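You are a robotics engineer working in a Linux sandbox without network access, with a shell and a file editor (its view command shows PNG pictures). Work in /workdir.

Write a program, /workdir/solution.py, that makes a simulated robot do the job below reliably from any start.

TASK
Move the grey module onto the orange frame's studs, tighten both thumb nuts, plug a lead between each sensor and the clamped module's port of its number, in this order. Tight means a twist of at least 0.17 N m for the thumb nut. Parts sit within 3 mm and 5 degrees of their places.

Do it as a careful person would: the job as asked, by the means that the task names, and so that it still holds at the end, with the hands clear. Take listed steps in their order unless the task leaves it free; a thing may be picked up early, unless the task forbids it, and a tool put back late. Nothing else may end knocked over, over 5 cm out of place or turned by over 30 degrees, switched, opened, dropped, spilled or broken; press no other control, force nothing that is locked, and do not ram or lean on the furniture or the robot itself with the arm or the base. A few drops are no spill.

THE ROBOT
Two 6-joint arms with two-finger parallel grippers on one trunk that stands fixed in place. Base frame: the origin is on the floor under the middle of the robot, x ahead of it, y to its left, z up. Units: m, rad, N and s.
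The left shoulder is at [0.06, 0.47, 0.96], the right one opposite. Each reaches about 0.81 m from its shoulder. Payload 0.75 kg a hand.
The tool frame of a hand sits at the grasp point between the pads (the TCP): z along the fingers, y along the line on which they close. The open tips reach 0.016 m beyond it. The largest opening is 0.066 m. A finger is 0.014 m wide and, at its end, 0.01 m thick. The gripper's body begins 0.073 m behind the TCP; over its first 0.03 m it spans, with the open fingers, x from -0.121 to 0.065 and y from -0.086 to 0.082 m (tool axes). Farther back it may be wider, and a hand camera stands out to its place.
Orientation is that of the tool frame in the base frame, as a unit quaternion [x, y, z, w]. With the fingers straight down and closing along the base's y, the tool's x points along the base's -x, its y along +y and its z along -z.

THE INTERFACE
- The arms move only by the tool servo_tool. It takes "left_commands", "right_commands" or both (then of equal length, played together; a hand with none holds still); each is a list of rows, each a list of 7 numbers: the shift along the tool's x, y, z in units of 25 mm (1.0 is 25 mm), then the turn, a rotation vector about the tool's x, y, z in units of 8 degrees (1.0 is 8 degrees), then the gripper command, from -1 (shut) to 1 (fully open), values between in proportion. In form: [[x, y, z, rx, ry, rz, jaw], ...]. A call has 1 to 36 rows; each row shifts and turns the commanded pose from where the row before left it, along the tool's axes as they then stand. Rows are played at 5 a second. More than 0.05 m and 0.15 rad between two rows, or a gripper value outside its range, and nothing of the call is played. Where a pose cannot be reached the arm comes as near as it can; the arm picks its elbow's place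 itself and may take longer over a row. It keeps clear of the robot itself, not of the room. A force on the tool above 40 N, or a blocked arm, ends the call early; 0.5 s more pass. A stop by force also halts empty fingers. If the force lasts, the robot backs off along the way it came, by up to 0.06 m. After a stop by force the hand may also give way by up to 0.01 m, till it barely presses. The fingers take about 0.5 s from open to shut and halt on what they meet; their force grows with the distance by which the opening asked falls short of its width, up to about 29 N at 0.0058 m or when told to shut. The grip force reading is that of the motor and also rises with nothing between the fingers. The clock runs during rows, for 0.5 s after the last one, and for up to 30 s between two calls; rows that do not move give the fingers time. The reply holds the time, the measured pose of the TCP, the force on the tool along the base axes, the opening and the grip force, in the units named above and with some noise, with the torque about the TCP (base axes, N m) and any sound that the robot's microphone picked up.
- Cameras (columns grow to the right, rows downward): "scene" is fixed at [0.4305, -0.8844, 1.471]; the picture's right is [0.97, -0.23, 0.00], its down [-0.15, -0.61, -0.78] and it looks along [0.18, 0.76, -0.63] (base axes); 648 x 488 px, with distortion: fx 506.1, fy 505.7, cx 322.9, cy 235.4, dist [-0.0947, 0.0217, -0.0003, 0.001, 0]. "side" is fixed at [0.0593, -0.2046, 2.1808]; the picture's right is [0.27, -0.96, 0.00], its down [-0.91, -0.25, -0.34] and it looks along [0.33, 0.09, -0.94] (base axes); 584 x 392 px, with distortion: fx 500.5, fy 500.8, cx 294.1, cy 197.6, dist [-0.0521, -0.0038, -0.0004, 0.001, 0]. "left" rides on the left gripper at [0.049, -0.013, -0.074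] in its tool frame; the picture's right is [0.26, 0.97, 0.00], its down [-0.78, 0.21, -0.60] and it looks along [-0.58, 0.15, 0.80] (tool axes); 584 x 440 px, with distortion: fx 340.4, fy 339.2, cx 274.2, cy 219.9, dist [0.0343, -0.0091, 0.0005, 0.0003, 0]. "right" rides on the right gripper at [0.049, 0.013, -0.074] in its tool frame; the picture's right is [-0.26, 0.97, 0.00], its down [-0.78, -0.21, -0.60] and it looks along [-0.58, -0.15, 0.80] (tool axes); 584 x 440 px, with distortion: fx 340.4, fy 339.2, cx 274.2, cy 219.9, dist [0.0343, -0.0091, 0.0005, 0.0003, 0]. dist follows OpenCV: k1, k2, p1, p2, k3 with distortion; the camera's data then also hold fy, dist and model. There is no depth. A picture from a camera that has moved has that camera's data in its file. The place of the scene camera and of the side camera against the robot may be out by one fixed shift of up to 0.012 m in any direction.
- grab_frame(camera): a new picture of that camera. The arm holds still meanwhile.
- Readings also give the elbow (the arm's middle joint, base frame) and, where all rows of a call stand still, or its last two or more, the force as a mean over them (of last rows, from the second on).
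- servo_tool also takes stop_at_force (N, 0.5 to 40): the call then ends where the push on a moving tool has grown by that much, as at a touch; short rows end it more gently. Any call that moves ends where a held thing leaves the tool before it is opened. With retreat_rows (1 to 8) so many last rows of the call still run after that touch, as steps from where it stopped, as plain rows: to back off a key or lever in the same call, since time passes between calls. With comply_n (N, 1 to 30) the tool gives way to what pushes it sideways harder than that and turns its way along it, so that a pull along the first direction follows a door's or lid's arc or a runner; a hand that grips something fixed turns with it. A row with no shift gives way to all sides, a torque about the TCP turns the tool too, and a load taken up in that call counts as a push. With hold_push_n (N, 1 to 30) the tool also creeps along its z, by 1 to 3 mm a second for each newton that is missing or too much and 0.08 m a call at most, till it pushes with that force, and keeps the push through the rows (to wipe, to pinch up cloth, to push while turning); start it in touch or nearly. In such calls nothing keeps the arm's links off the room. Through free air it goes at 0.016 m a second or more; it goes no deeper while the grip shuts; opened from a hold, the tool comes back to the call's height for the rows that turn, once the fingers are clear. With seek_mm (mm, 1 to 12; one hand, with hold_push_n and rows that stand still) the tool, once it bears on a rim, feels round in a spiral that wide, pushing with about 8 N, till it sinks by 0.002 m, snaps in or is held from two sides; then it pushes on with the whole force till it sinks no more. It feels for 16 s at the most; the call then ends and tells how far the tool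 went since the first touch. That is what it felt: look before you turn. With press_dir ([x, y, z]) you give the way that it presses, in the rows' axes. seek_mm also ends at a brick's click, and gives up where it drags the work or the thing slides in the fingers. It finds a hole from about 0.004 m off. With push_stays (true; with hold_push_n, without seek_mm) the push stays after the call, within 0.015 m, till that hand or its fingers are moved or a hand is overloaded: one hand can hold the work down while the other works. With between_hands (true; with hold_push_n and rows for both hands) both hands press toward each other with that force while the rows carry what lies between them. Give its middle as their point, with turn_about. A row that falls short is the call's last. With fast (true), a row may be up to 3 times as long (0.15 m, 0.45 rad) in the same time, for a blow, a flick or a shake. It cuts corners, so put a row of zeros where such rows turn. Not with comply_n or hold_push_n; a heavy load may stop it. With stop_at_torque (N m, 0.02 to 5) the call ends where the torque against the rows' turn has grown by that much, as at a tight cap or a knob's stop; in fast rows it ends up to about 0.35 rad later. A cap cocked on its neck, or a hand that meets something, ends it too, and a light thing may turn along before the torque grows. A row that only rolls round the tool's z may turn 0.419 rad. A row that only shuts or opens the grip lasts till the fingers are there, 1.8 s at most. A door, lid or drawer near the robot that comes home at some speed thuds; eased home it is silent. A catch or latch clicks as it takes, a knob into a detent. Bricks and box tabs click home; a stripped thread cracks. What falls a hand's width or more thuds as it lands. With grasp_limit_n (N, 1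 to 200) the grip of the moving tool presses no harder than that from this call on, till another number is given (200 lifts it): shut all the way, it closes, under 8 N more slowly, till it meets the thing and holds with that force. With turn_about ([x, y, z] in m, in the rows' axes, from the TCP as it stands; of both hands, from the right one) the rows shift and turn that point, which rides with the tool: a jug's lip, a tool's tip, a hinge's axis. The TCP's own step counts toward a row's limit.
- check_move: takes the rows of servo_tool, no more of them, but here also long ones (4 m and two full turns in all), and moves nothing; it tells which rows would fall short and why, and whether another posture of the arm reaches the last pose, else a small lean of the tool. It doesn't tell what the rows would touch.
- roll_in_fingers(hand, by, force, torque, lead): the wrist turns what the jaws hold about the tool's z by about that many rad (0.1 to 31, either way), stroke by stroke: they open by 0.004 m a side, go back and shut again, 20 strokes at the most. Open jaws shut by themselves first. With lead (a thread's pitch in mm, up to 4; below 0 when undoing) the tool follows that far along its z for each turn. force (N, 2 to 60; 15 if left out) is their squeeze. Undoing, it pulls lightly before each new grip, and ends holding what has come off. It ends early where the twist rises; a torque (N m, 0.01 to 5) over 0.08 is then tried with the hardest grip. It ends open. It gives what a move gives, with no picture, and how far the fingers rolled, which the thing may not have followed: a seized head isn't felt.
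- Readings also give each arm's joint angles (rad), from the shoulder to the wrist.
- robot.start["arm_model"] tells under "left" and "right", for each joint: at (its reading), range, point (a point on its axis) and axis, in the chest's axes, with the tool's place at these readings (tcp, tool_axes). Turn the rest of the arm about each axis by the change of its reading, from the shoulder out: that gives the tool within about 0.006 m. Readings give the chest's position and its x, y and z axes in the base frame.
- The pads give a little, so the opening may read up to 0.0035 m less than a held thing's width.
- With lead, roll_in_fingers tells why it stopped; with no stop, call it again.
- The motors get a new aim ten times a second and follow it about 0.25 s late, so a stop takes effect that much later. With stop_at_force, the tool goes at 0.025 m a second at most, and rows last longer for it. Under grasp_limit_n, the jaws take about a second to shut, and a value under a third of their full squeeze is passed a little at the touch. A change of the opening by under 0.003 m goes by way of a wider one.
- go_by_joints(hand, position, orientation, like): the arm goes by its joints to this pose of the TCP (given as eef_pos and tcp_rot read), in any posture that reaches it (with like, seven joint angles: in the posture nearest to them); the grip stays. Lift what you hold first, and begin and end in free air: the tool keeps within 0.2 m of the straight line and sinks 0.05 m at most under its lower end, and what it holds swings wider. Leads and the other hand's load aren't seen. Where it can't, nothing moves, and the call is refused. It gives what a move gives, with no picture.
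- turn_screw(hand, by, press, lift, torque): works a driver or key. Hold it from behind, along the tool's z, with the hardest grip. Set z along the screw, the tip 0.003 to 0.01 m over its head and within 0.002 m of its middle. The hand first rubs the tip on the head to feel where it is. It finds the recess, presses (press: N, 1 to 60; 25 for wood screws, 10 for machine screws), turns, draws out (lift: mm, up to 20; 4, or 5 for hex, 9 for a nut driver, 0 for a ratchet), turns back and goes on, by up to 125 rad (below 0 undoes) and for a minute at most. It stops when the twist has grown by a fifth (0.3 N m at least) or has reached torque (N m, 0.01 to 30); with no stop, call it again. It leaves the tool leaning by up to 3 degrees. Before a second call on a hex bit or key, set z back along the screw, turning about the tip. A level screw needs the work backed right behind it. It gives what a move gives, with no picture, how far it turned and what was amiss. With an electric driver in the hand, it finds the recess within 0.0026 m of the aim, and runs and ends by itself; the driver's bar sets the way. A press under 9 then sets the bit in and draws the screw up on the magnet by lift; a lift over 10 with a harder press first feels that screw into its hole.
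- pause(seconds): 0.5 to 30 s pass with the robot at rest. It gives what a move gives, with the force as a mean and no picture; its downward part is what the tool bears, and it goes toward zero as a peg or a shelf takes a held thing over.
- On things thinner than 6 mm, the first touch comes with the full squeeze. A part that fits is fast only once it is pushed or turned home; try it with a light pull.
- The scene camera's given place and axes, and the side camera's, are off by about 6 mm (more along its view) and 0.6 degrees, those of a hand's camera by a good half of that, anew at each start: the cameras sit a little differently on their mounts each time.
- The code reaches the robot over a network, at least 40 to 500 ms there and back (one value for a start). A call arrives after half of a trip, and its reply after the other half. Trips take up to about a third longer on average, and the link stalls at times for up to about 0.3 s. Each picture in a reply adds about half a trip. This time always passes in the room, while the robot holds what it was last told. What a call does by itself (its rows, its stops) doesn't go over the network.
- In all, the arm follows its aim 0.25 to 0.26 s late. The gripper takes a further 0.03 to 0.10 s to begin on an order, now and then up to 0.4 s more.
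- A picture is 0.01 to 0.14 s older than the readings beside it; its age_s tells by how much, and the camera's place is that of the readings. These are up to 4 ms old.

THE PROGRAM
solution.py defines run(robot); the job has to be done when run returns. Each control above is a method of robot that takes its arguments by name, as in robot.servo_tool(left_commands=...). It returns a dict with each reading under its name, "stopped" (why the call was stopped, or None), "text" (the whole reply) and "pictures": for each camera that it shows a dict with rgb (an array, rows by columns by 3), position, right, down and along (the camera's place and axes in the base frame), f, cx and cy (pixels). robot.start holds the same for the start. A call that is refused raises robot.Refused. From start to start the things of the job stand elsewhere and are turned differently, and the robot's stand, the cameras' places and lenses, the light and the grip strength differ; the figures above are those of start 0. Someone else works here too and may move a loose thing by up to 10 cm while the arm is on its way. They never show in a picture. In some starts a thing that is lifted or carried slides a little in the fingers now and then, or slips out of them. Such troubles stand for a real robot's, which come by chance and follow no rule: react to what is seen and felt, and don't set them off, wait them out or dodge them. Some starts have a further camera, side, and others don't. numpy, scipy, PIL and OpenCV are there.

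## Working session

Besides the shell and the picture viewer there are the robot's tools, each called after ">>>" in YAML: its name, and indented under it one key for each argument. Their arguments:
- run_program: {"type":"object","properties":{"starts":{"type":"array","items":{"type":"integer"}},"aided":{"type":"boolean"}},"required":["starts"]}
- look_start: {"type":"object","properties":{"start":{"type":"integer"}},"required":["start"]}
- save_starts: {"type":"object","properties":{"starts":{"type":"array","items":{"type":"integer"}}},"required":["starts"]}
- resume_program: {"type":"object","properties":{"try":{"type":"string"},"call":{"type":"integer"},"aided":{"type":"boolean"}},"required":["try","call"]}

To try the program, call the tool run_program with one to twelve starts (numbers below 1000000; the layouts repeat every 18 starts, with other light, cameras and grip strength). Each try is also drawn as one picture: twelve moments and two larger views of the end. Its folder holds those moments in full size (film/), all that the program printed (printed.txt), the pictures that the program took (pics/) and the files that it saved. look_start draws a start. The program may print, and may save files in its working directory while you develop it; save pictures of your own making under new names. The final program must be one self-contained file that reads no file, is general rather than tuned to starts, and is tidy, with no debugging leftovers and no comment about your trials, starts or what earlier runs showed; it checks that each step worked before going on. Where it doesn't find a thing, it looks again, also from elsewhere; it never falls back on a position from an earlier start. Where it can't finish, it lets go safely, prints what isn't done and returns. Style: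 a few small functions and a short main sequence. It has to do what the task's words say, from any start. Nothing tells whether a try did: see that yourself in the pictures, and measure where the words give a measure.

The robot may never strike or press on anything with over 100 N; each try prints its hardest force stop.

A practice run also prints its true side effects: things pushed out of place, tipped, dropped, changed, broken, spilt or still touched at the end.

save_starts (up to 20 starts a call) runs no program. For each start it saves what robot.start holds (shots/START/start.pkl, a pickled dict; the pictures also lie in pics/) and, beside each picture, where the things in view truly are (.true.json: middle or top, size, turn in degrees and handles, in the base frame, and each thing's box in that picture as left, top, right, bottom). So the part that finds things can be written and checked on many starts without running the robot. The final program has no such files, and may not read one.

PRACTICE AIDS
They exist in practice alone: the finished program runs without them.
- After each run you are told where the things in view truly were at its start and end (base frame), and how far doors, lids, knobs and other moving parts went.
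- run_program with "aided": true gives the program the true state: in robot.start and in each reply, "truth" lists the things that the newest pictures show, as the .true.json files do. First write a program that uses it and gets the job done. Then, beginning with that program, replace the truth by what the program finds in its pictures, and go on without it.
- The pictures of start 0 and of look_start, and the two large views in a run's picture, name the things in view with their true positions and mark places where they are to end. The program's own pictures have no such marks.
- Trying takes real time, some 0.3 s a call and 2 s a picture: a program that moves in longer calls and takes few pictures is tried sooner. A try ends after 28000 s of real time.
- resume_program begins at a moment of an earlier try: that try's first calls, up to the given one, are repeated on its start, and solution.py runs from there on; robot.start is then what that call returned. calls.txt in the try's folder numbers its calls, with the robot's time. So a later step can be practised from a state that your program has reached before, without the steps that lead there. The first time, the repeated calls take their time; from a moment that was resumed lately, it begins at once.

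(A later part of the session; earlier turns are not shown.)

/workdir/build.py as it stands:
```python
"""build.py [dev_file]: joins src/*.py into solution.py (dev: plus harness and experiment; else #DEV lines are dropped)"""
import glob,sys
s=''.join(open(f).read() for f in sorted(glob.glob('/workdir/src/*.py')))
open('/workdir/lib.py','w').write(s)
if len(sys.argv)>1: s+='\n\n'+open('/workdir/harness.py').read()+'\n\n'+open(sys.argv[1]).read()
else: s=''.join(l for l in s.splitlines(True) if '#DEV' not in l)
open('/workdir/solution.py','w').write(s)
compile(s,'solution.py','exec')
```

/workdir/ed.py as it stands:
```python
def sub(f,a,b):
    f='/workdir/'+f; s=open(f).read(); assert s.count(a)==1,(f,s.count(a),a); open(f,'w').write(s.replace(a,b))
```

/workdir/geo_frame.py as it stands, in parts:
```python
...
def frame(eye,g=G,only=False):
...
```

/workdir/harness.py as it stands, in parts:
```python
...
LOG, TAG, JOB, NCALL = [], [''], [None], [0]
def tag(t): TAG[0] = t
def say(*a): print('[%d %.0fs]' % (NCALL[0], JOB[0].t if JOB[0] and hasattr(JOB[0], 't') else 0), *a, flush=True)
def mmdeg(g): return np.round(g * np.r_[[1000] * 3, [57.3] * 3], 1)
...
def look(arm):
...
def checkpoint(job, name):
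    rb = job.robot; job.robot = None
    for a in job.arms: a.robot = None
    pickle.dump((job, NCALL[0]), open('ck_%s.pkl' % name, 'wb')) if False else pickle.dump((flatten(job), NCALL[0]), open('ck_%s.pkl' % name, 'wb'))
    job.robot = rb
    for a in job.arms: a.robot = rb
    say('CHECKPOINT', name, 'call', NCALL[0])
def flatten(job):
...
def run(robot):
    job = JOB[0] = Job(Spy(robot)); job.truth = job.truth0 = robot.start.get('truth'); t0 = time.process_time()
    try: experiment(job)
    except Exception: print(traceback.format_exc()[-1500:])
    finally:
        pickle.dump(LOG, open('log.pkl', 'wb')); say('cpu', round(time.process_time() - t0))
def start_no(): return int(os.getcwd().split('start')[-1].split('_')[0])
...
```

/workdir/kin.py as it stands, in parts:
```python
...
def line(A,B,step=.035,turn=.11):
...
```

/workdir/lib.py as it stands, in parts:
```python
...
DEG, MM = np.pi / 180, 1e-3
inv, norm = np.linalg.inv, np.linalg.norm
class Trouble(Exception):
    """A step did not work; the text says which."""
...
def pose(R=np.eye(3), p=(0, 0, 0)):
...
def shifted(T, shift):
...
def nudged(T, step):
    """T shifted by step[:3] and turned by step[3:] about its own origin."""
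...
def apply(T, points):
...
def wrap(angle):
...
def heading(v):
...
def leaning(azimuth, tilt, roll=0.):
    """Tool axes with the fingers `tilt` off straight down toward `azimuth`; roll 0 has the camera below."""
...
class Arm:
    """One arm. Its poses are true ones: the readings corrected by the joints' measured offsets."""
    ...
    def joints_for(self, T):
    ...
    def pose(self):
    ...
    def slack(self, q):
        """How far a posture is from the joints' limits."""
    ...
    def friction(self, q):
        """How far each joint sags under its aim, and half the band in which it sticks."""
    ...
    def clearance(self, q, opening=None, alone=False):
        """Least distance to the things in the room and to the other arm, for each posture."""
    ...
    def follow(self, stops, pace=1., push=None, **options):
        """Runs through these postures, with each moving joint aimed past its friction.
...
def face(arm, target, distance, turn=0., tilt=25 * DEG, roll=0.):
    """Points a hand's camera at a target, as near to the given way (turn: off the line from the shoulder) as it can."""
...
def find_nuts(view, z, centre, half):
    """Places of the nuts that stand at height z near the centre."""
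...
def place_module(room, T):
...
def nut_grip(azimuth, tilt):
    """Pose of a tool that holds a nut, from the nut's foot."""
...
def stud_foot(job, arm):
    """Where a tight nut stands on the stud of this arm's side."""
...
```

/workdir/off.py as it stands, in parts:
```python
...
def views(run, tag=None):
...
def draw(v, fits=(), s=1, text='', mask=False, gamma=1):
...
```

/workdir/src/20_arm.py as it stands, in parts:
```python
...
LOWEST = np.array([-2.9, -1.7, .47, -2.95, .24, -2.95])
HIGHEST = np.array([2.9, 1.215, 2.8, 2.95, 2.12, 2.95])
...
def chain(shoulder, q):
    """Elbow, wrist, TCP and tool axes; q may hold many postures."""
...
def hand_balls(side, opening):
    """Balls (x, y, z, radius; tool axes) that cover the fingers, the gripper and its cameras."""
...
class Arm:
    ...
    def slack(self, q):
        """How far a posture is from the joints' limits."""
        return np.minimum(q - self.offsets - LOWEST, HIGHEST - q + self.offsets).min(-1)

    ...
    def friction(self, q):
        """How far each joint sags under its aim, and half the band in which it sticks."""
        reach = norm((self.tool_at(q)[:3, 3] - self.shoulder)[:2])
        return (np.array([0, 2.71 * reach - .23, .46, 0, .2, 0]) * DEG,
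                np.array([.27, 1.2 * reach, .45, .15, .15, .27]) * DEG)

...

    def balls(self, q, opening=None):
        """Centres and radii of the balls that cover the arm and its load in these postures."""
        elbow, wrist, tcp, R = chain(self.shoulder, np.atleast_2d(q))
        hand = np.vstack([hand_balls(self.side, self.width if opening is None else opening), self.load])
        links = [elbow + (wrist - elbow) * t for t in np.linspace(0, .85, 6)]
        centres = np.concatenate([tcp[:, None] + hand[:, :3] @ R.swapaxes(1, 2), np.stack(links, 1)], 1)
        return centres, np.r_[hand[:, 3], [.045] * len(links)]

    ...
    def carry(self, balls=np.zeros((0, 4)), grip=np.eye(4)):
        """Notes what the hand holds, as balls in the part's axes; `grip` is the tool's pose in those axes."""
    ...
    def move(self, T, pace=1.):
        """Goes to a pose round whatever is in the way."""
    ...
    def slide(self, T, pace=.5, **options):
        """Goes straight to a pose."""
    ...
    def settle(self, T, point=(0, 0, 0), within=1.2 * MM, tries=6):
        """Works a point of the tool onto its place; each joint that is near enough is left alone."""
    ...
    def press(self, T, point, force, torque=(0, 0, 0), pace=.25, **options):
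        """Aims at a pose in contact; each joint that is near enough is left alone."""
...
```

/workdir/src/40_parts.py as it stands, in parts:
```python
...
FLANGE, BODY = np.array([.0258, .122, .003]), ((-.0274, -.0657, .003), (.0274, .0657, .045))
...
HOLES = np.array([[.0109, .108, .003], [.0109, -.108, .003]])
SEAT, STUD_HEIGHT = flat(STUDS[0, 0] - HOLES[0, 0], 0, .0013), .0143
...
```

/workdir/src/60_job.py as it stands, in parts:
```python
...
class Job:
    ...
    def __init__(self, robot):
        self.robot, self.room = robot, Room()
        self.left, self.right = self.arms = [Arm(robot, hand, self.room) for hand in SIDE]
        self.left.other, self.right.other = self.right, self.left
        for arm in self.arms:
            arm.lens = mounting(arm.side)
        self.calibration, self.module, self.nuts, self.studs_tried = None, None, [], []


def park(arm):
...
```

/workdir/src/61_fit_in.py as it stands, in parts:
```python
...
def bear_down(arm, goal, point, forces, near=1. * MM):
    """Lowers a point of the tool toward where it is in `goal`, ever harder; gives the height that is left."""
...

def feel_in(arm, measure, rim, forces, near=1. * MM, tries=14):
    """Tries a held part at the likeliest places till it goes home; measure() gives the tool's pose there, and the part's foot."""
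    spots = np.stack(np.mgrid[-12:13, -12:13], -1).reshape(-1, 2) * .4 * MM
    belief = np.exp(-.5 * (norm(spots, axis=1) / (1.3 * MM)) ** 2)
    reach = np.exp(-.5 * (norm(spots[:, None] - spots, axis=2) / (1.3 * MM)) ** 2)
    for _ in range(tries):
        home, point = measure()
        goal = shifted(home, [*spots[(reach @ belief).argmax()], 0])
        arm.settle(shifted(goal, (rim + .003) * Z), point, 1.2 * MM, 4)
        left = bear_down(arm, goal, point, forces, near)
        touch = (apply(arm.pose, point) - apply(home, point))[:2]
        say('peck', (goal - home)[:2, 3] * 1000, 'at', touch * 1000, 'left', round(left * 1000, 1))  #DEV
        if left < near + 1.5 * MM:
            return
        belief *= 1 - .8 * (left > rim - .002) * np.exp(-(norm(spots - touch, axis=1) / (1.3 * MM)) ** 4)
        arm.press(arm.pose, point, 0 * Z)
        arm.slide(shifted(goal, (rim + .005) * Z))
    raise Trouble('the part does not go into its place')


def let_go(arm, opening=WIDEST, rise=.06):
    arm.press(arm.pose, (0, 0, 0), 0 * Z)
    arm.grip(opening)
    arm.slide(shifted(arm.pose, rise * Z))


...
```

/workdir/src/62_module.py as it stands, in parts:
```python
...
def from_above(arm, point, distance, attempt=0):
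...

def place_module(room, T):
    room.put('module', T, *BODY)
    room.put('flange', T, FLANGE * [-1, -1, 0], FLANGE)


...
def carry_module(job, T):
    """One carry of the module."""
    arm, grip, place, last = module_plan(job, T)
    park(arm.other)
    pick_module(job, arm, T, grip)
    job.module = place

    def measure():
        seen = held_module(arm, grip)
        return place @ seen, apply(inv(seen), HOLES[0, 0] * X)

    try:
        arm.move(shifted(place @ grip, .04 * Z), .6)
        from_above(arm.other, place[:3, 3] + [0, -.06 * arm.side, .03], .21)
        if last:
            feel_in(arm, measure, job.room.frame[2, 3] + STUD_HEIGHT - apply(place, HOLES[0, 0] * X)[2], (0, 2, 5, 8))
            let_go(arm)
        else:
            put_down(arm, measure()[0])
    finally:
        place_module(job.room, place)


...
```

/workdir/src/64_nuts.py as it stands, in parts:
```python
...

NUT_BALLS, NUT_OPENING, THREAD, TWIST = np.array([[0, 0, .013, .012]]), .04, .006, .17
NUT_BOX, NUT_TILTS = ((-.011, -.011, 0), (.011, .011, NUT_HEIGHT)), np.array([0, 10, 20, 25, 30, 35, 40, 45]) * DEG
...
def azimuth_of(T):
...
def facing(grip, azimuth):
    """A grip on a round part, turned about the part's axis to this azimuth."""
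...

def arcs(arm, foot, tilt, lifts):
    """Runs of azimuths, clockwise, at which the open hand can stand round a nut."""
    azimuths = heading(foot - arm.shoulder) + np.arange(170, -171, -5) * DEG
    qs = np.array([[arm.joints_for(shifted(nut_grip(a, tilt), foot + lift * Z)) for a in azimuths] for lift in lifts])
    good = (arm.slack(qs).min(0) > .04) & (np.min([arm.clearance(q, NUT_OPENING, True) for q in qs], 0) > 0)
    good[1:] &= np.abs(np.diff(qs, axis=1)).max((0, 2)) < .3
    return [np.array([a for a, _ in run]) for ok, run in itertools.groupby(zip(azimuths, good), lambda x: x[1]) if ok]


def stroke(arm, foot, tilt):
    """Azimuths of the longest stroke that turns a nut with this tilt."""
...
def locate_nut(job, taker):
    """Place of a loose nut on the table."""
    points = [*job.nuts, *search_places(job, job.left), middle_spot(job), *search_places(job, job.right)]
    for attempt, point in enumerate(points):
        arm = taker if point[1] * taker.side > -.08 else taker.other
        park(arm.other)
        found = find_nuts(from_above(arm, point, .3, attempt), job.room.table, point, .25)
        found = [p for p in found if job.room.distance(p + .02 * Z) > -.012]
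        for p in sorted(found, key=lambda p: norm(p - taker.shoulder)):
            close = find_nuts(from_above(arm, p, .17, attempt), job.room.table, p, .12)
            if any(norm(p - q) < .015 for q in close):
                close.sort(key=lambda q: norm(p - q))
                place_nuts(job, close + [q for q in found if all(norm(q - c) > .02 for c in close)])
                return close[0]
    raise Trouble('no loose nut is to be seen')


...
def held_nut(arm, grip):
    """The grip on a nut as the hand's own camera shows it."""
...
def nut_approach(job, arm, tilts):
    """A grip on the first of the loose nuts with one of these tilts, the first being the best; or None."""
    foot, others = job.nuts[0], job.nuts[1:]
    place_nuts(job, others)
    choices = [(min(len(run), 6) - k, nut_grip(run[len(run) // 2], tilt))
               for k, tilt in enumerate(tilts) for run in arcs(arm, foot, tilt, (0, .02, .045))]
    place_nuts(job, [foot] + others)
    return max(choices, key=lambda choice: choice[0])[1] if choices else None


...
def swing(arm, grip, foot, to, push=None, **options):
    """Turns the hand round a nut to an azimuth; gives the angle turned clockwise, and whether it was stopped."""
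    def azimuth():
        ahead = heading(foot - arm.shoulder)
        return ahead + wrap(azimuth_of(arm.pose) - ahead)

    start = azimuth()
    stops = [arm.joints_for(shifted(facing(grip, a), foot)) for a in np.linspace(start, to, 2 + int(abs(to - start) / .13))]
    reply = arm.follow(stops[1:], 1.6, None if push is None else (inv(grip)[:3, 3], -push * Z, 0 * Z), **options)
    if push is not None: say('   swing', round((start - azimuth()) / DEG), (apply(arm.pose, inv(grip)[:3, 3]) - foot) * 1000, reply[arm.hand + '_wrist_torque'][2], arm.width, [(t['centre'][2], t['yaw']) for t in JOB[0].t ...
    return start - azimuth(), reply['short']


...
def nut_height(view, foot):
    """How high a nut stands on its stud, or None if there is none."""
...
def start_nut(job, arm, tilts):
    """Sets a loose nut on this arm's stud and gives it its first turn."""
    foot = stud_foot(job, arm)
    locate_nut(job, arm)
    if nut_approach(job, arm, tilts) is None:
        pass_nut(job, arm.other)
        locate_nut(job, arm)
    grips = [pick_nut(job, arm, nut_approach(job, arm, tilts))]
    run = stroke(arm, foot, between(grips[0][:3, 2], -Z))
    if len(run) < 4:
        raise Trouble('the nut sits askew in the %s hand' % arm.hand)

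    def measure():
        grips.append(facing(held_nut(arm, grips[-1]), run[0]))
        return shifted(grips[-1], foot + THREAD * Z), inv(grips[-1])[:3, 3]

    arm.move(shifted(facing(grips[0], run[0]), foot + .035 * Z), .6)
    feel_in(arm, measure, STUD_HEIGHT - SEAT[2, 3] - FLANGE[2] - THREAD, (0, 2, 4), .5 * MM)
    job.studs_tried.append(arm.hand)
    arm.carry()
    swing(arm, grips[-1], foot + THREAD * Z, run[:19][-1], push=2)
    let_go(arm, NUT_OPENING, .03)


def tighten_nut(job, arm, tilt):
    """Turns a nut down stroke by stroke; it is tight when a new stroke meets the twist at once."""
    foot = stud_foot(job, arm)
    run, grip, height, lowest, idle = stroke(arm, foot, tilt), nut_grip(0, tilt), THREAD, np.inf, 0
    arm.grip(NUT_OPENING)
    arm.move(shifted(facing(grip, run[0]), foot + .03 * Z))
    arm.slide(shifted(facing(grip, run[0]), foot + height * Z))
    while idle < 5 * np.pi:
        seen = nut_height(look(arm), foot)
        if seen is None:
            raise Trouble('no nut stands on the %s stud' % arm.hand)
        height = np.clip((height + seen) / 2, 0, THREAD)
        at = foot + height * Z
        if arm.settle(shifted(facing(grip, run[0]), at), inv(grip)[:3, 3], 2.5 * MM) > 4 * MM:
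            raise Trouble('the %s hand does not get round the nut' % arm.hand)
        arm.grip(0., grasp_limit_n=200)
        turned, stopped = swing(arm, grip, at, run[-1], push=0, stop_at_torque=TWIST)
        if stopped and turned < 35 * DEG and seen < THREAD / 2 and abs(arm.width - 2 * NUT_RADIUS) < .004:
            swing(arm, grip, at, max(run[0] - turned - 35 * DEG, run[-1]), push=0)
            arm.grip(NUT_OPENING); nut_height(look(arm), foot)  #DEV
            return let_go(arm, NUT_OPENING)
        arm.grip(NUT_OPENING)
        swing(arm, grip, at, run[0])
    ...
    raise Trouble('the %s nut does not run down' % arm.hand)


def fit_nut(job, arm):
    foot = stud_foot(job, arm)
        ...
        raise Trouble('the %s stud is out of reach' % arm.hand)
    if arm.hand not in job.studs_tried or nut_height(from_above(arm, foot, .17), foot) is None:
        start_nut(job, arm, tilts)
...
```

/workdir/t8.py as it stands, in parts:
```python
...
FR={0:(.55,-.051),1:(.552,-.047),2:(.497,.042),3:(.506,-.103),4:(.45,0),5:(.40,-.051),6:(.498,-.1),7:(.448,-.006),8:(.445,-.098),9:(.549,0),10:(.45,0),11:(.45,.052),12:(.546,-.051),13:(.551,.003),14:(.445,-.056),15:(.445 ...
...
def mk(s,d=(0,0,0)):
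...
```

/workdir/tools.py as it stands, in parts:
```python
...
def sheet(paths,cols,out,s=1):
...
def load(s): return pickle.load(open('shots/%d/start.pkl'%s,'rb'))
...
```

View /workdir/v/a.png

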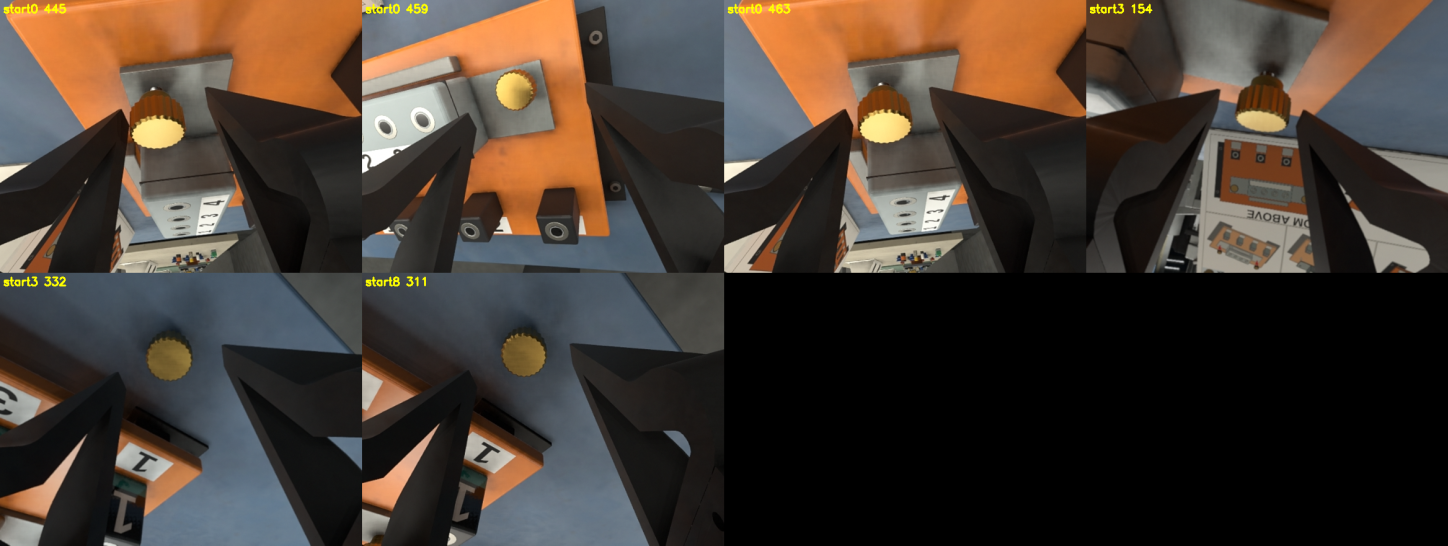

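```bash
cd /workdir && python3 - <<'E'
from ed import sub
sub('harness.py',"def say(*a): print('[%d %.0fs]' % (NCALL[0], JOB[0].t if JOB[0] and hasattr(JOB[0], 't') else 0), *a, flush=True)",
"""_print, SAY, MOVES = print, open('say.txt', 'w'), []
def say(*a): _print('[%d %.0fs]' % (NCALL[0], JOB[0].t if JOB[0] and hasattr(JOB[0], 't') else 0), *a, flush=True, file=SAY)
def print(*a): say('!!', *a); _print('[%d]' % NCALL[0], *a, flush=True)
_play = Arm.play
def play(self, aims, **options):
    e = dict(hand=self.hand, tag=TAG[0], aim0=self.aim.copy(), before=self.reading, aims=np.array(aims), strain=self.strain.copy(), options=options, held=self.held, offsets=self.offsets)
    MOVES.append(e)
    try:
        r = _play(self, aims, **options); e.update(short=r['short'], torque=r[self.hand + '_wrist_torque']); return r
    finally: e.update(after=self.reading, n=NCALL[0], force=self.force, width=self.width)
Arm.play = play""")
sub('harness.py',"pickle.dump(LOG, open('log.pkl', 'wb')); say(","pickle.dump(LOG, open('log.pkl', 'wb')); pickle.dump(MOVES, open('moves.pkl', 'wb')); print(")
sub('harness.py',"print(traceback.format_exc()[-1500:])","say(traceback.format_exc()); print(traceback.format_exc()[-500:])")
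sub('harness.py',"say('CHECKPOINT'","print('CHECKPOINT'")
E
cat > e12.py <<'E'
def experiment(job):
    for arm in job.arms: park(arm)
    rng = np.random.default_rng(start_no())
    for arm in job.arms:
        for r, az, tilt in ((.42, -20, 0), (.56, -40, 10), (.66, -45, 25), (.72, -45, 55)):
            a = az * DEG * arm.side
            T = pose(leaning(a + .3, tilt * DEG), arm.shoulder + [r * np.cos(a), r * np.sin(a), -.04])
            tag('far'); arm.follow([arm.joints_for(T)]); tag('small')
            for k in range(14):
                step = np.r_[rng.normal(size=3) * rng.choice([.003, .008]), rng.normal(size=3) * .02]
                arm.follow([arm.joints_for(nudged(T, step))])
        tag('far'); park(arm)
E
python3 build.py e12.py
```

```text
(no output)
```

>>> run_program:
  starts: [0,2,3,8]
  aided: true

```text
start 0: the program ran to its end; ended at 234 s after 125 calls; force stops 0; side effects: none; picture: runs/027_start0/film.png
truly, at the start (base frame, m): small electronic module middle [0.513, 0.278, 0.763], turned -82.0 degrees; thumb nut middle [0.64, 0.387, 0.75], turned -145.0 degrees; thumb nut middle [0.655, 0.264, 0.75], turned -114.0 degrees; sensor lead middle [0.403, -0.426, 0.743]; lead plug middle [0.379, -0.334, 0.747], turned 178.0 degrees; lead plug middle [0.419, -0.333, 0.747], turned -179.0 degrees; sensor lead middle [0.482, -0.385, 0.743]; lead plug middle [0.478, -0.29, 0.747], turned 166.0 degrees; lead plug middle [0.517, -0.297, 0.747], turned 169.0 degrees; sensor lead middle [0.57, -0.436, 0.743]; lead plug middle [0.561, -0.341, 0.747], turned 169.0 degrees; lead plug middle [0.601, -0.346, 0.747], turned 172.0 degrees; sensor lead middle [0.672, -0.354, 0.743]; lead plug middle [0.663, -0.26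, 0.747], turned 169.0 degrees; lead plug middle [0.703, -0.265, 0.747], turned 172.0 degrees
truly, at the end (base frame, m): small electronic module middle [0.513, 0.278, 0.763], turned -82.0 degrees; thumb nut middle [0.64, 0.387, 0.75], turned -145.0 degrees; thumb nut middle [0.655, 0.264, 0.75], turned -114.0 degrees; sensor lead middle [0.403, -0.426, 0.743]; lead plug middle [0.379, -0.334, 0.747], turned 178.0 degrees; lead plug middle [0.419, -0.333, 0.747], turned -179.0 degrees; sensor lead middle [0.482, -0.385, 0.743]; lead plug middle [0.478, -0.29, 0.747], turned 166.0 degrees; lead plug middle [0.517, -0.297, 0.747], turned 169.0 degrees; sensor lead middle [0.57, -0.436, 0.743]; lead plug middle [0.561, -0.341, 0.747], turned 169.0 degrees; lead plug middle [0.601, -0.346, 0.747], turned 172.0 degrees; sensor lead middle [0.672, -0.354, 0.743]; lead plug middle [0.663, -0.26, 0.747], turned 169.0 degrees; lead plug middle [0.703, -0.265, 0.747], turned 172.0 degrees
[125] cpu 1

start 2: the program ran to its end; ended at 218 s after 125 calls; force stops 2, the hardest at 40 N; side effects: none; picture: runs/027_start2/film.png
truly, at the start (base frame, m): small electronic module middle [0.446, 0.367, 0.763], turned -69.0 degrees; thumb nut middle [0.596, 0.462, 0.75], turned -61.0 degrees; thumb nut middle [0.646, 0.225, 0.75], turned -57.0 degrees; sensor lead middle [0.327, -0.242, 0.743]; lead plug middle [0.34, -0.148, 0.747], turned -19.0 degrees; lead plug middle [0.377, -0.162, 0.747], turned 157.0 degrees; sensor lead middle [0.453, -0.306, 0.743]; lead plug middle [0.431, -0.214, 0.747], turned 177.0 degrees; lead plug middle [0.471, -0.213, 0.747], turned 180.0 degrees; sensor lead middle [0.541, -0.314, 0.743]; lead plug middle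 [0.53, -0.22, 0.747], turned 170.0 degrees; lead plug middle [0.57, -0.224, 0.747], turned 173.0 degrees; sensor lead middle [0.627, -0.285, 0.743]; lead plug middle [0.607, -0.192, 0.747], turned 178.0 degrees; lead plug middle [0.647, -0.192, 0.747], turned 179.0 degrees
truly, at the end (base frame, m): small electronic module middle [0.446, 0.367, 0.763], turned -69.0 degrees; thumb nut middle [0.596, 0.462, 0.75], turned -61.0 degrees; thumb nut middle [0.646, 0.225, 0.75], turned -57.0 degrees; sensor lead middle [0.327, -0.242, 0.743]; lead plug middle [0.34, -0.148, 0.747], turned -19.0 degrees; lead plug middle [0.377, -0.162, 0.747], turned 157.0 degrees; sensor lead middle [0.453, -0.306, 0.743]; lead plug middle [0.431, -0.214, 0.747], turned 177.0 degrees; lead plug middle [0.471, -0.213, 0.747], turned 180.0 degrees; sensor lead middle [0.541, -0.314, 0.743]; lead plug middle [0.53, -0.22, 0.747], turned 170.0 degrees; lead plug middle [0.57, -0.224, 0.747], turned 173.0 degrees; sensor lead middle [0.627, -0.285, 0.743]; lead plug middle [0.607, -0.192, 0.747], turned 178.0 degrees; lead plug middle [0.647, -0.192, 0.747], turned 179.0 degrees
[125] cpu 1

start 3: the program ran to its end; ended at 175 s after 126 calls; force stops 0; side effects: none; picture: runs/027_start3/film.png
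truly, at the start (base frame, m): small electronic module middle [0.403, 0.197, 0.763], turned -105.0 degrees; thumb nut middle [0.529, 0.221, 0.75], turned -42.0 degrees; thumb nut middle [0.499, 0.16, 0.75], turned -100.0 degrees; sensor lead middle [0.4, -0.476, 0.745]; lead plug middle [0.345, -0.396, 0.747], turned -159.0 degrees; lead plug middle [0.373, -0.39, 0.748], turned -81.0 degrees; sensor lead middle [0.439, -0.424, 0.747]; lead plug middle [0.425, -0.332, 0.747], turned -4.0 degrees; lead plug middle [0.463, -0.332, 0.747], turned -4.0 degrees; sensor lead middle [0.543, -0.427, 0.743]; lead plug middle [0.531, -0.333, 0.747], turned 171.0 degrees; lead plug middle [0.571, -0.337, 0.747], turned 174.0 degrees; sensor lead middle [0.698, -0.34, 0.743]; lead plug middle [0.658, -0.254, 0.747], turned -171.0 degrees; lead plug middle [0.697, -0.245, 0.747], turned -168.0 degrees
truly, at the end (base frame, m): small electronic module middle [0.403, 0.197, 0.763], turned -105.0 degrees; thumb nut middle [0.529, 0.221, 0.75], turned -42.0 degrees; thumb nut middle [0.499, 0.16, 0.75], turned -100.0 degrees; sensor lead middle [0.4, -0.476, 0.745]; lead plug middle [0.345, -0.396, 0.747], turned -159.0 degrees; lead plug middle [0.373, -0.39, 0.748], turned -81.0 degrees; sensor lead middle [0.439, -0.424, 0.747]; lead plug middle [0.425, -0.332, 0.747], turned -4.0 degrees; lead plug middle [0.463, -0.332, 0.747], turned -4.0 degrees; sensor lead middle [0.543, -0.427, 0.743]; lead plug middle [0.531, -0.333, 0.747], turned 171.0 degrees; lead plug middle [0.571, -0.337, 0.747], turned 174.0 degrees; sensor lead middle [0.698, -0.34, 0.743]; lead plug middle [0.658, -0.254, 0.747], turned -171.0 degrees; lead plug middle [0.697, -0.245, 0.747], turned -168.0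 degrees
[126] cpu 1

start 8: the program ran to its end; ended at 190 s after 125 calls; force stops 0; side effects: none; picture: runs/027_start8/film.png
truly, at the start (base frame, m): small electronic module middle [0.369, 0.228, 0.763], turned -71.0 degrees; thumb nut middle [0.538, 0.146, 0.75], turned -104.0 degrees; thumb nut middle [0.495, 0.216, 0.75], turned 108.0 degrees; sensor lead middle [0.331, -0.326, 0.743]; lead plug middle [0.288, -0.242, 0.747], turned -169.0 degrees; lead plug middle [0.327, -0.231, 0.747], turned -166.0 degrees; sensor lead middle [0.425, -0.466, 0.743]; lead plug middle [0.401, -0.374, 0.747], turned 178.0 degrees; lead plug middle [0.441, -0.372, 0.747], turned -179.0 degrees; sensor lead middle [0.506, -0.432, 0.743]; lead plug middle [0.479, -0.341, 0.747], turned -180.0 degrees; lead plug middle [0.519, -0.338, 0.747], turned -177.0 degrees; sensor lead middle [0.585, -0.441, 0.743]; lead plug middle [0.56, -0.35, 0.747], turned 179.0 degrees; lead plug middle [0.6, -0.348, 0.747], turned -178.0 degrees; leaflet middle [0.766, 0.144, 0.873], turned -86.0 degrees
truly, at the end (base frame, m): small electronic module middle [0.369, 0.228, 0.763], turned -71.0 degrees; thumb nut middle [0.538, 0.146, 0.75], turned -104.0 degrees; thumb nut middle [0.495, 0.216, 0.75], turned 108.0 degrees; sensor lead middle [0.331, -0.326, 0.743]; lead plug middle [0.288, -0.242, 0.747], turned -169.0 degrees; lead plug middle [0.327, -0.231, 0.747], turned -166.0 degrees; sensor lead middle [0.425, -0.466, 0.743]; lead plug middle [0.401, -0.374, 0.747], turned 178.0 degrees; lead plug middle [0.441, -0.372, 0.747], turned -179.0 degrees; sensor lead middle [0.506, -0.432, 0.743]; lead plug middle [0.479, -0.341, 0.747], turned -180.0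 degrees; lead plug middle [0.519, -0.338, 0.747], turned -177.0 degrees; sensor lead middle [0.585, -0.441, 0.743]; lead plug middle [0.56, -0.35, 0.747], turned 179.0 degrees; lead plug middle [0.6, -0.348, 0.747], turned -178.0 degrees
[125] cpu 1
```

```bash
cd /workdir && grep -h "stopped\|reach" runs/027_start*/say.txt | cut -c1-200; cat > t16.py <<'E'
from t8 import *
import sys
job=mk(0); A=job.left
for s in (0,2,3,8):
    M=pickle.load(open('runs/027_start%d/moves.pkl'%s,'rb'))
    for hand in ('left','right'):
        arm=job.left if hand=='left' else job.right
        m=[e for e in M if e['hand']==hand]; true=m[0]['aim0'].copy(); rows=[]; grp=0
        for e in m:
            true=true+e['aims'][-1]-e['aim0']; grp+=e['tag']=='far' or e['short']
            if e['tag']=='small' and not e['short']: rows.append((grp,e['after']-true,e['after']-e['before'],e['after']))
        out=[]
        for g in sorted(set(r[0] for r in rows)):
            R=[r for r in rows if r[0]==g]
            if len(R)<8: continue
            d=np.array([r[1] for r in R])/DEG; mv=np.array([r[2] for r in R])/DEG; band=arm.friction(R[0][3])[1]/DEG; line=[]
            for j in range(6):
                ok=np.abs(mv[:,j])>.15; sg=np.sign(mv[ok,j])
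                if ok.sum()<4 or abs(sg.sum())==len(sg): line.append('   -/   -'); continue
                co,*_=np.linalg.lstsq(np.c_[np.ones(ok.sum()),-sg],d[ok,j],rcond=None); res=d[ok,j]-np.c_[np.ones(ok.sum()),-sg]@co
                line.append('%4.2f/%4.2f'%(co[1],res.std()))
            print(s,hand[0],'reach %.2f'%(band[1]/1.2),'model %.2f'%band[1],' '.join(line))
print(A.friction(A.reading)[1]/DEG)
E
python3 t16.py
```

```text
[108 184s] servo_tool {} | stopped in row 8 (right hand): the force on the tool passed its limit at 40 N (the readings are from after the stop); the commanded pose is now the measured one
[109 186s] servo_tool {} | stopped in row 2 (right hand): the force on the tool passed its limit at 40 N (the readings are from after the stop); the commanded pose is now the measured one
0 l reach 0.42 model 0.50 0.28/0.12 0.64/0.12 0.45/0.12 0.14/0.14 0.10/0.18 0.35/0.18
0 l reach 0.57 model 0.68 0.26/0.11 0.86/0.23 0.68/0.31 0.18/0.12 0.14/0.20 0.42/0.18
0 l reach 0.66 model 0.80 0.32/0.08 0.72/1.22 0.49/2.71 0.18/0.15 0.18/1.39 0.32/0.28
0 l reach 0.72 model 0.86 0.24/0.16 0.96/0.20 0.56/0.37 0.12/0.44 0.09/0.25 0.39/0.52
0 r reach 0.42 model 0.50 0.26/0.10 0.70/0.15 0.51/0.23 0.22/0.13 0.10/0.22 0.34/0.17
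0 r reach 0.55 model 0.66 0.26/0.09 0.91/0.29 0.55/0.49 0.23/0.10 0.12/0.34 0.26/0.14
0 r reach 0.66 model 0.79 0.33/0.07 1.57/1.61 2.00/3.19 0.17/0.16 0.87/1.65 0.23/0.38
0 r reach 0.72 model 0.87 0.23/0.11 0.78/0.65 0.64/0.39 0.14/0.30 0.14/0.23 0.21/0.36
2 l reach 0.42 model 0.51 0.22/0.11 0.72/0.08 0.53/0.20 0.16/0.15 0.09/0.19 0.31/0.20
2 l reach 0.56 model 0.67 0.18/0.13 0.89/0.19 0.54/0.29 0.17/0.16 0.17/0.17 0.47/0.12
2 l reach 0.66 model 0.79 0.23/0.06 1.10/1.76 1.34/3.61 0.18/0.13 0.47/1.83 0.32/0.27
2 l reach 0.72 model 0.86 0.22/0.10 0.90/0.18 0.53/0.35 0.15/0.50 0.18/0.23 0.21/0.48
2 r reach 0.42 model 0.51 0.34/0.12 0.61/0.14 0.53/0.17 0.20/0.12 0.24/0.17 0.34/0.24
2 r reach 0.55 model 0.66 0.27/0.08 0.85/0.15 0.63/0.27 0.13/0.10 0.23/0.24 0.31/0.12
2 r reach 0.65 model 0.77 0.33/0.12 0.76/0.40 0.52/0.79 0.09/0.19 0.13/0.32 0.32/0.22
2 r reach 0.72 model 0.86 0.33/0.07 0.90/0.14 0.53/0.26 0.16/0.32 0.20/0.22 0.36/0.37
3 l reach 0.44 model 0.53 0.15/0.13 0.70/0.13 0.60/0.22 0.18/0.14 0.18/0.19 0.22/0.23
3 l reach 0.56 model 0.67 0.12/0.14 0.74/0.24 0.43/0.38 0.13/0.13 0.14/0.25 0.41/0.16
3 l reach 0.66 model 0.79 0.18/0.15 0.52/1.57 -0.04/3.14 0.16/0.17 0.15/1.56 0.20/0.27
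3 l reach 0.71 model 0.86 0.19/0.12 0.88/0.31 0.48/0.55 -0.03/0.40 0.12/0.30 0.03/0.40
3 r reach 0.42 model 0.51 0.34/0.12 0.62/0.12 0.56/0.17 0.19/0.14 0.27/0.12 0.33/0.19
3 r reach 0.57 model 0.68 0.33/0.12 0.80/0.21 0.59/0.38 0.21/0.13 0.08/0.25 0.32/0.16
3 r reach 0.66 model 0.79 0.35/0.09 0.31/1.21 -0.78/2.33 0.09/0.16 -0.29/1.29 0.18/0.32
3 r reach 0.72 model 0.87 0.33/0.06 0.89/0.19 0.55/0.38 0.34/0.34 0.08/0.31 0.44/0.48
8 l reach 0.41 model 0.49 0.23/0.13 0.65/0.09 0.54/0.21 0.20/0.11 0.24/0.17 0.41/0.15
8 l reach 0.56 model 0.67 0.19/0.06 0.86/0.19 0.52/0.32 0.16/0.10 0.12/0.22 0.24/0.15
8 l reach 0.66 model 0.79 0.19/0.11 1.14/1.01 1.10/2.01 0.14/0.17 0.47/1.00 0.29/0.23
8 l reach 0.72 model 0.86 0.20/0.10 0.80/0.27 0.40/0.37 0.17/0.52 0.09/0.22 0.53/0.52
8 r reach 0.42 model 0.50 0.19/0.12 0.56/0.16 0.44/0.11 0.26/0.10 0.11/0.14 0.37/0.18
8 r reach 0.55 model 0.66 0.17/0.11 0.88/0.18 0.62/0.33 0.16/0.15 0.24/0.29 0.25/0.16
8 r reach 0.67 model 0.81 0.27/0.09 0.91/0.28 0.45/0.53 0.12/0.12 0.07/0.31 0.24/0.15
8 r reach 0.72 model 0.87 0.19/0.10 0.91/0.14 0.53/0.28 0.41/0.32 0.23/0.28 0.52/0.42
[0.27 0.57 0.45 0.15 0.15 0.27]
```

```bash
cd /workdir
cat > t17.py <<'E'
from t8 import *
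import types
for s in (9,0,1,13,2,3,6,8,14,4,5,11):
  out=[]
  job=mk(s,(.006,0,-.003)); place_module(job.room,job.room.frame@SEAT)
  for arm in job.arms:
    foot=stud_foot(job,arm); line=[]
    for elbow,margin in ((.51,0),(.62,.002),(.72,.002)):
        best=(0,0)
        for tilt in np.arange(0,56,5)*DEG:
            az=heading(foot-arm.shoulder)+np.arange(170,-171,-5)*DEG
            qs=np.array([[arm.joints_for(shifted(nut_grip(a,tilt),foot+l*Z)) for a in az] for l in (0,.012)])
            good=(arm.slack(qs).min(0)>.04)&(np.min([arm.clearance(q,.04,True) for q in qs],0)>margin)&(qs[...,2].min(0)>elbow)
            good[1:]&=np.abs(np.diff(qs,axis=1)).max((0,2))<.3
            n=max([len(list(g)) for ok,g in itertools.groupby(good) if ok],default=0)
            if n>best[0]: best=(n,round(tilt/DEG))
        line.append('%3d@%2d'%(5*(best[0]-1),best[1]))
    out.append(' '.join(line))
  print(s,FR[s],' | '.join(out))
E
python3 t17.py; python3 - <<'E'
import pickle
M=pickle.load(open('/workdir/runs/027_start2/moves.pkl','rb'))
for e in M:
    if e['short']: print(e['before'].round(2),e['aims'][-1].round(2),e['after'].round(2),e['force'])
E
```

```text
9 (0.549, 0)  85@35  80@40  75@40 |  85@35  80@40  75@40
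0 (0.55, -0.051)  70@40  65@40  60@40 |  90@15  85@35  80@35
1 (0.552, -0.047)  70@40  65@40  60@40 |  90@20  80@30  80@35
13 (0.551, 0.003)  85@35  80@40  75@40 |  85@40  75@35  75@40
2 (0.497, 0.042) 330@ 0 180@ 5 130@ 5 |  95@30  90@35  85@35
3 (0.506, -0.103)  75@40  75@40  70@40 | 330@ 0 330@ 0 330@ 0
6 (0.498, -0.1)  80@40  80@40  75@40 | 330@ 0 330@ 0 330@ 0
8 (0.445, -0.098) 100@20  95@35  90@35 | 330@ 0 330@ 0 330@ 0
14 (0.445, -0.056) 140@15 110@20 105@20 | 330@ 0 330@ 0 330@ 0
4 (0.45, 0) 330@ 0 330@ 0 330@ 0 | 330@ 0 330@ 0 330@ 0
5 (0.4, -0.051) 330@ 0 330@ 0 330@ 0 | 330@ 0 330@ 0 330@ 0
11 (0.45, 0.052) 330@ 0 330@ 0 330@ 0 | 140@15 110@30 105@30
[ 0.75  0.92  0.63  0.15  1.16 -0.41] [ 0.77  1.09  0.18  0.13  1.46 -0.31] [ 0.76  1.06  0.35  0.13  1.42 -0.32] [ 9.3  8.4 -1.2]
[ 0.76  1.06  0.35  0.13  1.42 -0.32] [ 0.74  0.84  0.67  0.12  1.17 -0.37] [ 0.76  1.05  0.39  0.12  1.42 -0.32] [12.1 12.  -0.1]
```

```bash
cd /workdir && python3 - <<'E'
from ed import sub
sub('src/20_arm.py',"np.array([.27, 1.2 * reach, .45, .15, .15, .27]) * DEG)","np.array([.22, .36 + .7 * reach, .5, .15, .14, .3]) * DEG)")
sub('src/20_arm.py','''        """How far a posture is from the joints' limits."""
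        return np.minimum(q - self.offsets - LOWEST, HIGHEST - q + self.offsets).min(-1)''','''        """How far a posture is from the joints' limits; the elbow needs more room than the others."""
        return np.minimum((q - self.offsets - LOWEST) * [1, 1, .5, 1, 1, 1], HIGHEST - q + self.offsets).min(-1)''')
sub('src/20_arm.py',"""    def balls(self, q, opening=None):
        \"\"\"Centres and radii of the balls that cover the arm and its load in these postures.\"\"\"
        elbow, wrist, tcp, R = chain(self.shoulder, np.atleast_2d(q))
        hand = np.vstack([hand_balls(self.side, self.width if opening is None else opening), self.load])
""","""    def balls(self, q, opening=None):
        \"\"\"Centres and radii of the balls that cover the arm in these postures: as it is, or empty with this opening.\"\"\"
        elbow, wrist, tcp, R = chain(self.shoulder, np.atleast_2d(q))
        hand = np.vstack([hand_balls(self.side, self.width), self.load]) if opening is None else hand_balls(self.side, opening)
""")
s=open('src/61_fit_in.py').read()
a=s.index('def feel_in'); b=s.index('def let_go')
s=s[:a]+'''def feel_in(arm, measure, rim, attempt, tries=14):
    """Tries a held part at the likeliest places till attempt(goal, point) gets it home.

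    measure() gives the tool's pose with the part at home, and the part's foot in the tool's axes."""
    spots = np.stack(np.mgrid[-12:13, -12:13], -1).reshape(-1, 2) * .4 * MM
    belief = np.exp(-.5 * (norm(spots, axis=1) / (1.3 * MM)) ** 2)
    reach = np.exp(-.5 * (norm(spots[:, None] - spots, axis=2) / (1.3 * MM)) ** 2)
    for _ in range(tries):
        home, point = measure()
        goal = shifted(home, [*spots[(reach @ belief).argmax()], 0])
        arm.settle(shifted(goal, (rim + .003) * Z), point, 1.2 * MM, 4)
        done = attempt(goal, point)
        touch = apply(arm.pose, point) - apply(home, point)
        say('peck', (goal - home)[:2, 3] * 1000, 'at', touch * 1000, done)  #DEV
        if done:
            return
        belief *= 1 - .8 * np.exp(-(norm(spots - touch[:2], axis=1) / (1.3 * MM)) ** 4)
        arm.press(arm.pose, point, 0 * Z)
        arm.slide(shifted(arm.pose, (rim + .005 - touch[2]) * Z))
    raise Trouble('the part does not go into its place')


def is_fast(arm, point):
    """Whether a held part stays in its place under a light pull."""
    before = arm.pose
    arm.press(shifted(before, .005 * Z), point, 3 * Z)
    rise = (apply(arm.pose, point) - apply(before, point))[2]
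    say('pull', round(rise * 1000, 1))  #DEV
    return rise < .003


'''+s[b:]
open('src/61_fit_in.py','w').write(s)
sub('src/62_module.py',"""            feel_in(arm, measure, job.room.frame[2, 3] + STUD_HEIGHT - apply(place, HOLES[0, 0] * X)[2], (0, 2, 5, 8))
""","""            rim = job.room.frame[2, 3] + STUD_HEIGHT - apply(place, HOLES[0, 0] * X)[2]
            feel_in(arm, measure, rim, lambda goal, point: bear_down(arm, goal, point, (0, 2, 5, 8)) < 2.5 * MM)
""")
sub('src/64_nuts.py',"""def arcs(arm, foot, tilt, lifts):
    \"\"\"Runs of azimuths, clockwise, at which the open hand can stand round a nut.\"\"\"""","""def arcs(arm, foot, tilt, lifts, opening=NUT_OPENING, margin=2 * MM):
    \"\"\"Runs of azimuths, clockwise, at which the open hand can stand round a nut.\"\"\"""")
sub('src/64_nuts.py',"""    good = (arm.slack(qs).min(0) > .04) & (np.min([arm.clearance(q, NUT_OPENING, True) for q in qs], 0) > 0)
    good[1:] &=""","""    good = (arm.slack(qs).min(0) > .04) & (qs[..., 2].min(0) > .7)
    good &= np.min([arm.clearance(q, opening, True) for q in qs], 0) > margin
    good[1:] &=""")
sub('src/64_nuts.py',"for run in arcs(arm, foot, tilt, (0, .02, .045))]","for run in arcs(arm, foot, tilt, (0, .02, .045), NUT_OPENING + .008, 3.5 * MM)]")
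sub('src/64_nuts.py',"""    feel_in(arm, measure, STUD_HEIGHT - SEAT[2, 3] - FLANGE[2] - THREAD, (0, 2, 4), .5 * MM)
    job.studs_tried.append(arm.hand)
    arm.carry()
    swing(arm, grips[-1], foot + THREAD * Z, run[:19][-1], push=2)
    let_go(arm, NUT_OPENING, .03)
""","""    feel_in(arm, measure, .007, attempt)
    let_go(arm, NUT_OPENING, .03)
""")
sub('src/64_nuts.py',"""        grips.append(facing(held_nut(arm, grips[-1]), run[0]))
        return shifted(grips[-1], foot + THREAD * Z), inv(grips[-1])[:3, 3]
""","""        swing(arm, grips[-1], foot + .02 * Z, run[0])
        grips.append(facing(held_nut(arm, grips[-1]), run[0]))
        return shifted(grips[-1], foot + THREAD / 2 * Z), inv(grips[-1])[:3, 3]

    def attempt(goal, point):
        if bear_down(arm, goal, point, (0, 2, 4)) > .006:
            return False
        job.turned[arm.hand] = swing(arm, grips[-1], apply(arm.pose, point), run[:19][-1], push=4)[0]
        return is_fast(arm, point)
""")
s=open('src/64_nuts.py').read()
a=s.index('def tighten_nut'); b=s.index('def fit_nut')
s=s[:a]+'''def regrip_nut(arm, foot, grip, height):
    """Swings the open hand to a grip round the nut on a stud, and shuts it; gives the nut's height."""
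    arm.grip(NUT_OPENING)
    swing(arm, grip, foot + height * Z, azimuth_of(grip))
    seen = nut_height(look(arm), foot)
    if seen is None:
        raise Trouble('no nut stands on the %s stud' % arm.hand)
    height = np.clip((height + seen) / 2, 0, THREAD)
    if arm.settle(shifted(grip, foot + height * Z), inv(grip)[:3, 3], 2.5 * MM) > 6 * MM:
        raise Trouble('the %s hand does not get round the nut' % arm.hand)
    arm.grip(0., grasp_limit_n=200)
    return height


def tighten_nut(job, arm, tilt):
    """Turns a nut down stroke by stroke till the twist stops it, then on till the hardest grip slips."""
    foot = stud_foot(job, arm)
    run, height, stops = stroke(arm, foot, tilt), THREAD, 0
    grip = nut_grip(run[0], tilt)
    arm.grip(NUT_OPENING)
    arm.move(shifted(grip, foot + .03 * Z))
    arm.slide(shifted(grip, foot + height * Z))
    while True:
        height = regrip_nut(arm, foot, grip, height)
        if stops:
            swing(arm, grip, foot + height * Z, run[0] - 40 * DEG, push=0)
            arm.grip(NUT_OPENING); nut_height(look(arm), foot)  #DEV
            return let_go(arm, NUT_OPENING)
        to_go = THREAD / PITCH * 2 * np.pi - job.turned[arm.hand]
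        if to_go < -6 * np.pi:
            raise Trouble('the %s nut does not get tight' % arm.hand)
        end = max(run[-1], run[0] - max(to_go + .5, 1.))
        turned, stopped = swing(arm, grip, foot + height * Z, end, push=0, stop_at_torque=TWIST)
        job.turned[arm.hand] += max(turned, .2)
        stops += 'torque' in str(stopped) and height < THREAD / 2 + MM


'''+s[b:]
s=s.replace("run, height, stops = stroke(arm, foot, tilt), THREAD, 0","run, height, tight = stroke(arm, foot, tilt), THREAD, False").replace("        if stops:\n","        if tight:\n").replace("stops += 'torque'","tight = 'torque'")
s=s.replace("return start - azimuth(), reply['short']","return start - azimuth(), reply['stopped']").replace("and whether it was stopped","and why it was stopped")
s=s.replace("NUT_BALLS, NUT_OPENING, THREAD, TWIST = np.array([[0, 0, .013, .012]]), .04, .006, .17","NUT_BALLS, NUT_OPENING, THREAD, PITCH, TWIST = np.array([[0, 0, .013, .012]]), .04, .006, .001, .17")
s=s.replace("arm.hand not in job.studs_tried","arm.hand not in job.turned")
s=s.replace("""    def azimuth():
        ahead = heading(foot - arm.shoulder)
        return ahead + wrap(azimuth_of(arm.pose) - ahead)

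    start = azimuth()
""","""    ahead = heading(foot - arm.shoulder)
    start, to = ahead + wrap(np.array([azimuth_of(arm.pose), to]) - ahead)
""").replace("start - azimuth()","start - ahead - wrap(azimuth_of(arm.pose) - ahead)")
s=s.replace("""        arm = taker if point[1] * taker.side > -.08 else taker.other
        park(arm.other)
        found = find_nuts(from_above(arm, point, .3, attempt), job.room.table, point, .25)
""","""        found = find_nuts(overview(job, taker, point, .3, attempt), job.room.table, point, .25)
""").replace("close = find_nuts(from_above(arm, p, .17, attempt)","close = find_nuts(overview(job, taker, p, .17, attempt)")
open('src/64_nuts.py','w').write(s)
sub('src/60_job.py',"self.nuts, self.studs_tried = None, None, [], []","self.nuts, self.turned = None, None, [], {}")
sub('src/62_module.py',"def place_module(room, T):",'''def overview(job, arm, point, distance, attempt):
    """A view of a place from above, by this arm unless the place is on the other's side."""
    arm = arm if point[1] * arm.side > -.04 else arm.other
    park(arm.other)
    try:
        return from_above(arm, point, distance, attempt)
    except Trouble:
        return face(arm, point, distance + .12, tilt=60 * DEG)


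def place_module(room, T):''')
E
sed -i "s/\[(t\['centre'\]\[2\], t\['yaw'\]) for t in JOB\[0\].truth or \[\] if 'nut' in t\['name'\] and norm(t\['centre'\] - foot) < .03\]/nut_truth(foot)/" src/64_nuts.py
cat >> harness.py <<'E'
def nut_truth(foot): return [(t['centre'][2], t['yaw']) for t in JOB[0].truth or [] if 'nut' in t['name'] and norm(t['centre'] - foot) < .03]
E
python3 t8.py | cut -c1-220; cat > t14.py <<'E'
from off import *; from t8 import *
ims=[]
for v in views('026_start12'):
    if 262<v.e['n']<330:
        F=v.e['frame']; c=apply(v.T,[0,0,1])-v.T[:3,3]; z=F[2,3]-.042; p=v.T[:3,3]+c*(z-v.T[2,3])/c[2]
        print(v.e['n'],v.e['hand'],p.round(2),[(q*1000).round() for q in find_nuts(v,z,p,.25)])
        ims.append(draw(v,text=v.e['n']))
sheet(ims[:12],4,'v/a.png',.55)
E
python3 t14.py
```

```text
9 (0, 0, 0) ('left', 'tilt', 45, 'camdown', 'y', 50, 'to', [0.04, 0.0], 'lean', 3, 'slack', 0.08)
9 (0.012, 0, 0) ('left', 'tilt', 45, 'camdown', 'y', 38, 'to', [0.04, 0.0], 'lean', 9, 'slack', 0.08)
9 (0.009, 0, -0.009) ('left', 'tilt', 45, 'camdown', 'y', 50, 'to', [0.04, 0.0], 'lean', 6, 'slack', 0.07)
13 (0.012, 0, 0) ('left', 'tilt', 45, 'camdown', 'y', 38, 'to', [0.04, 0.0], 'lean', 9, 'slack', 0.08)
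13 (0.009, 0, -0.009) ('left', 'tilt', 40, 'camdown', 'y', 38, 'to', [0.04, 0.0], 'lean', 9, 'slack', 0.07)
0 (0.012, 0, 0) ('left', 'tilt', 50, 'camdown', 'y', 25, 'to', [0.01, 0.05], 'lean', 0, 'slack', 0.07) ('right', 'tilt', 45, 'camdown', 'y', -50, 'to', [0.04, 0.0], 'lean', 0, 'slack', 0.09)
0 (0.008, 0.008, -0.005) ('left', 'tilt', 50, 'camdown', 'y', 12, 'to', [0.01, 0.05], 'lean', 0, 'slack', 0.07) ('right', 'tilt', 45, 'camdown', 'y', -50, 'to', [0.04, 0.0], 'lean', 0, 'slack', 0.09)
16 (0.008, -0.008, -0.005) ('left', 'tilt', 45, 'camdown', 'y', 0, 'to', [0.04, 0.0], 'lean', 0, 'slack', 0.1)
2 (0.008, -0.008, -0.005) ('left', 'tilt', 40, 'camdown', 'y', 0, 'to', [0.04, 0.0], 'lean', 0, 'slack', 0.18)
3 (0.008, 0.008, -0.005) ('left', 'tilt', 50, 'camdown', 'y', 0, 'to', [0.01, 0.05], 'lean', 0, 'slack', 0.08) ('right', 'tilt', 40, 'camdown', 'y', 0, 'to', [0.04, 0.0], 'lean', 0, 'slack', 0.28)
266 left [0.77 0.12 0.74] []
281 left [0.34 0.31 0.74] []
283 left [0.54 0.38 0.74] []
285 left [0.49 0.19 0.74] [array([597.,  21., 741.])]
287 left [0.33 0.21 0.74] []
290 left [0.42 0.43 0.74] []
293 right [ 0.46 -0.02  0.74] [array([664., 153., 742.]), array([607.,  85., 742.])]
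302 left [0.34 0.31 0.74] []
304 left [0.54 0.38 0.74] []
306 left [0.49 0.19 0.74] [array([598.,  22., 741.])]
308 left [0.33 0.21 0.74] []
311 left [0.42 0.42 0.74] []
314 right [ 0.47 -0.02  0.74] [array([665., 154., 742.]), array([612.,  93., 742.])]
323 left [0.34 0.31 0.74] []
325 left [0.54 0.38 0.74] []
327 left [0.49 0.19 0.74] [array([597.,  22., 741.])]
329 left [0.33 0.21 0.74] []
```

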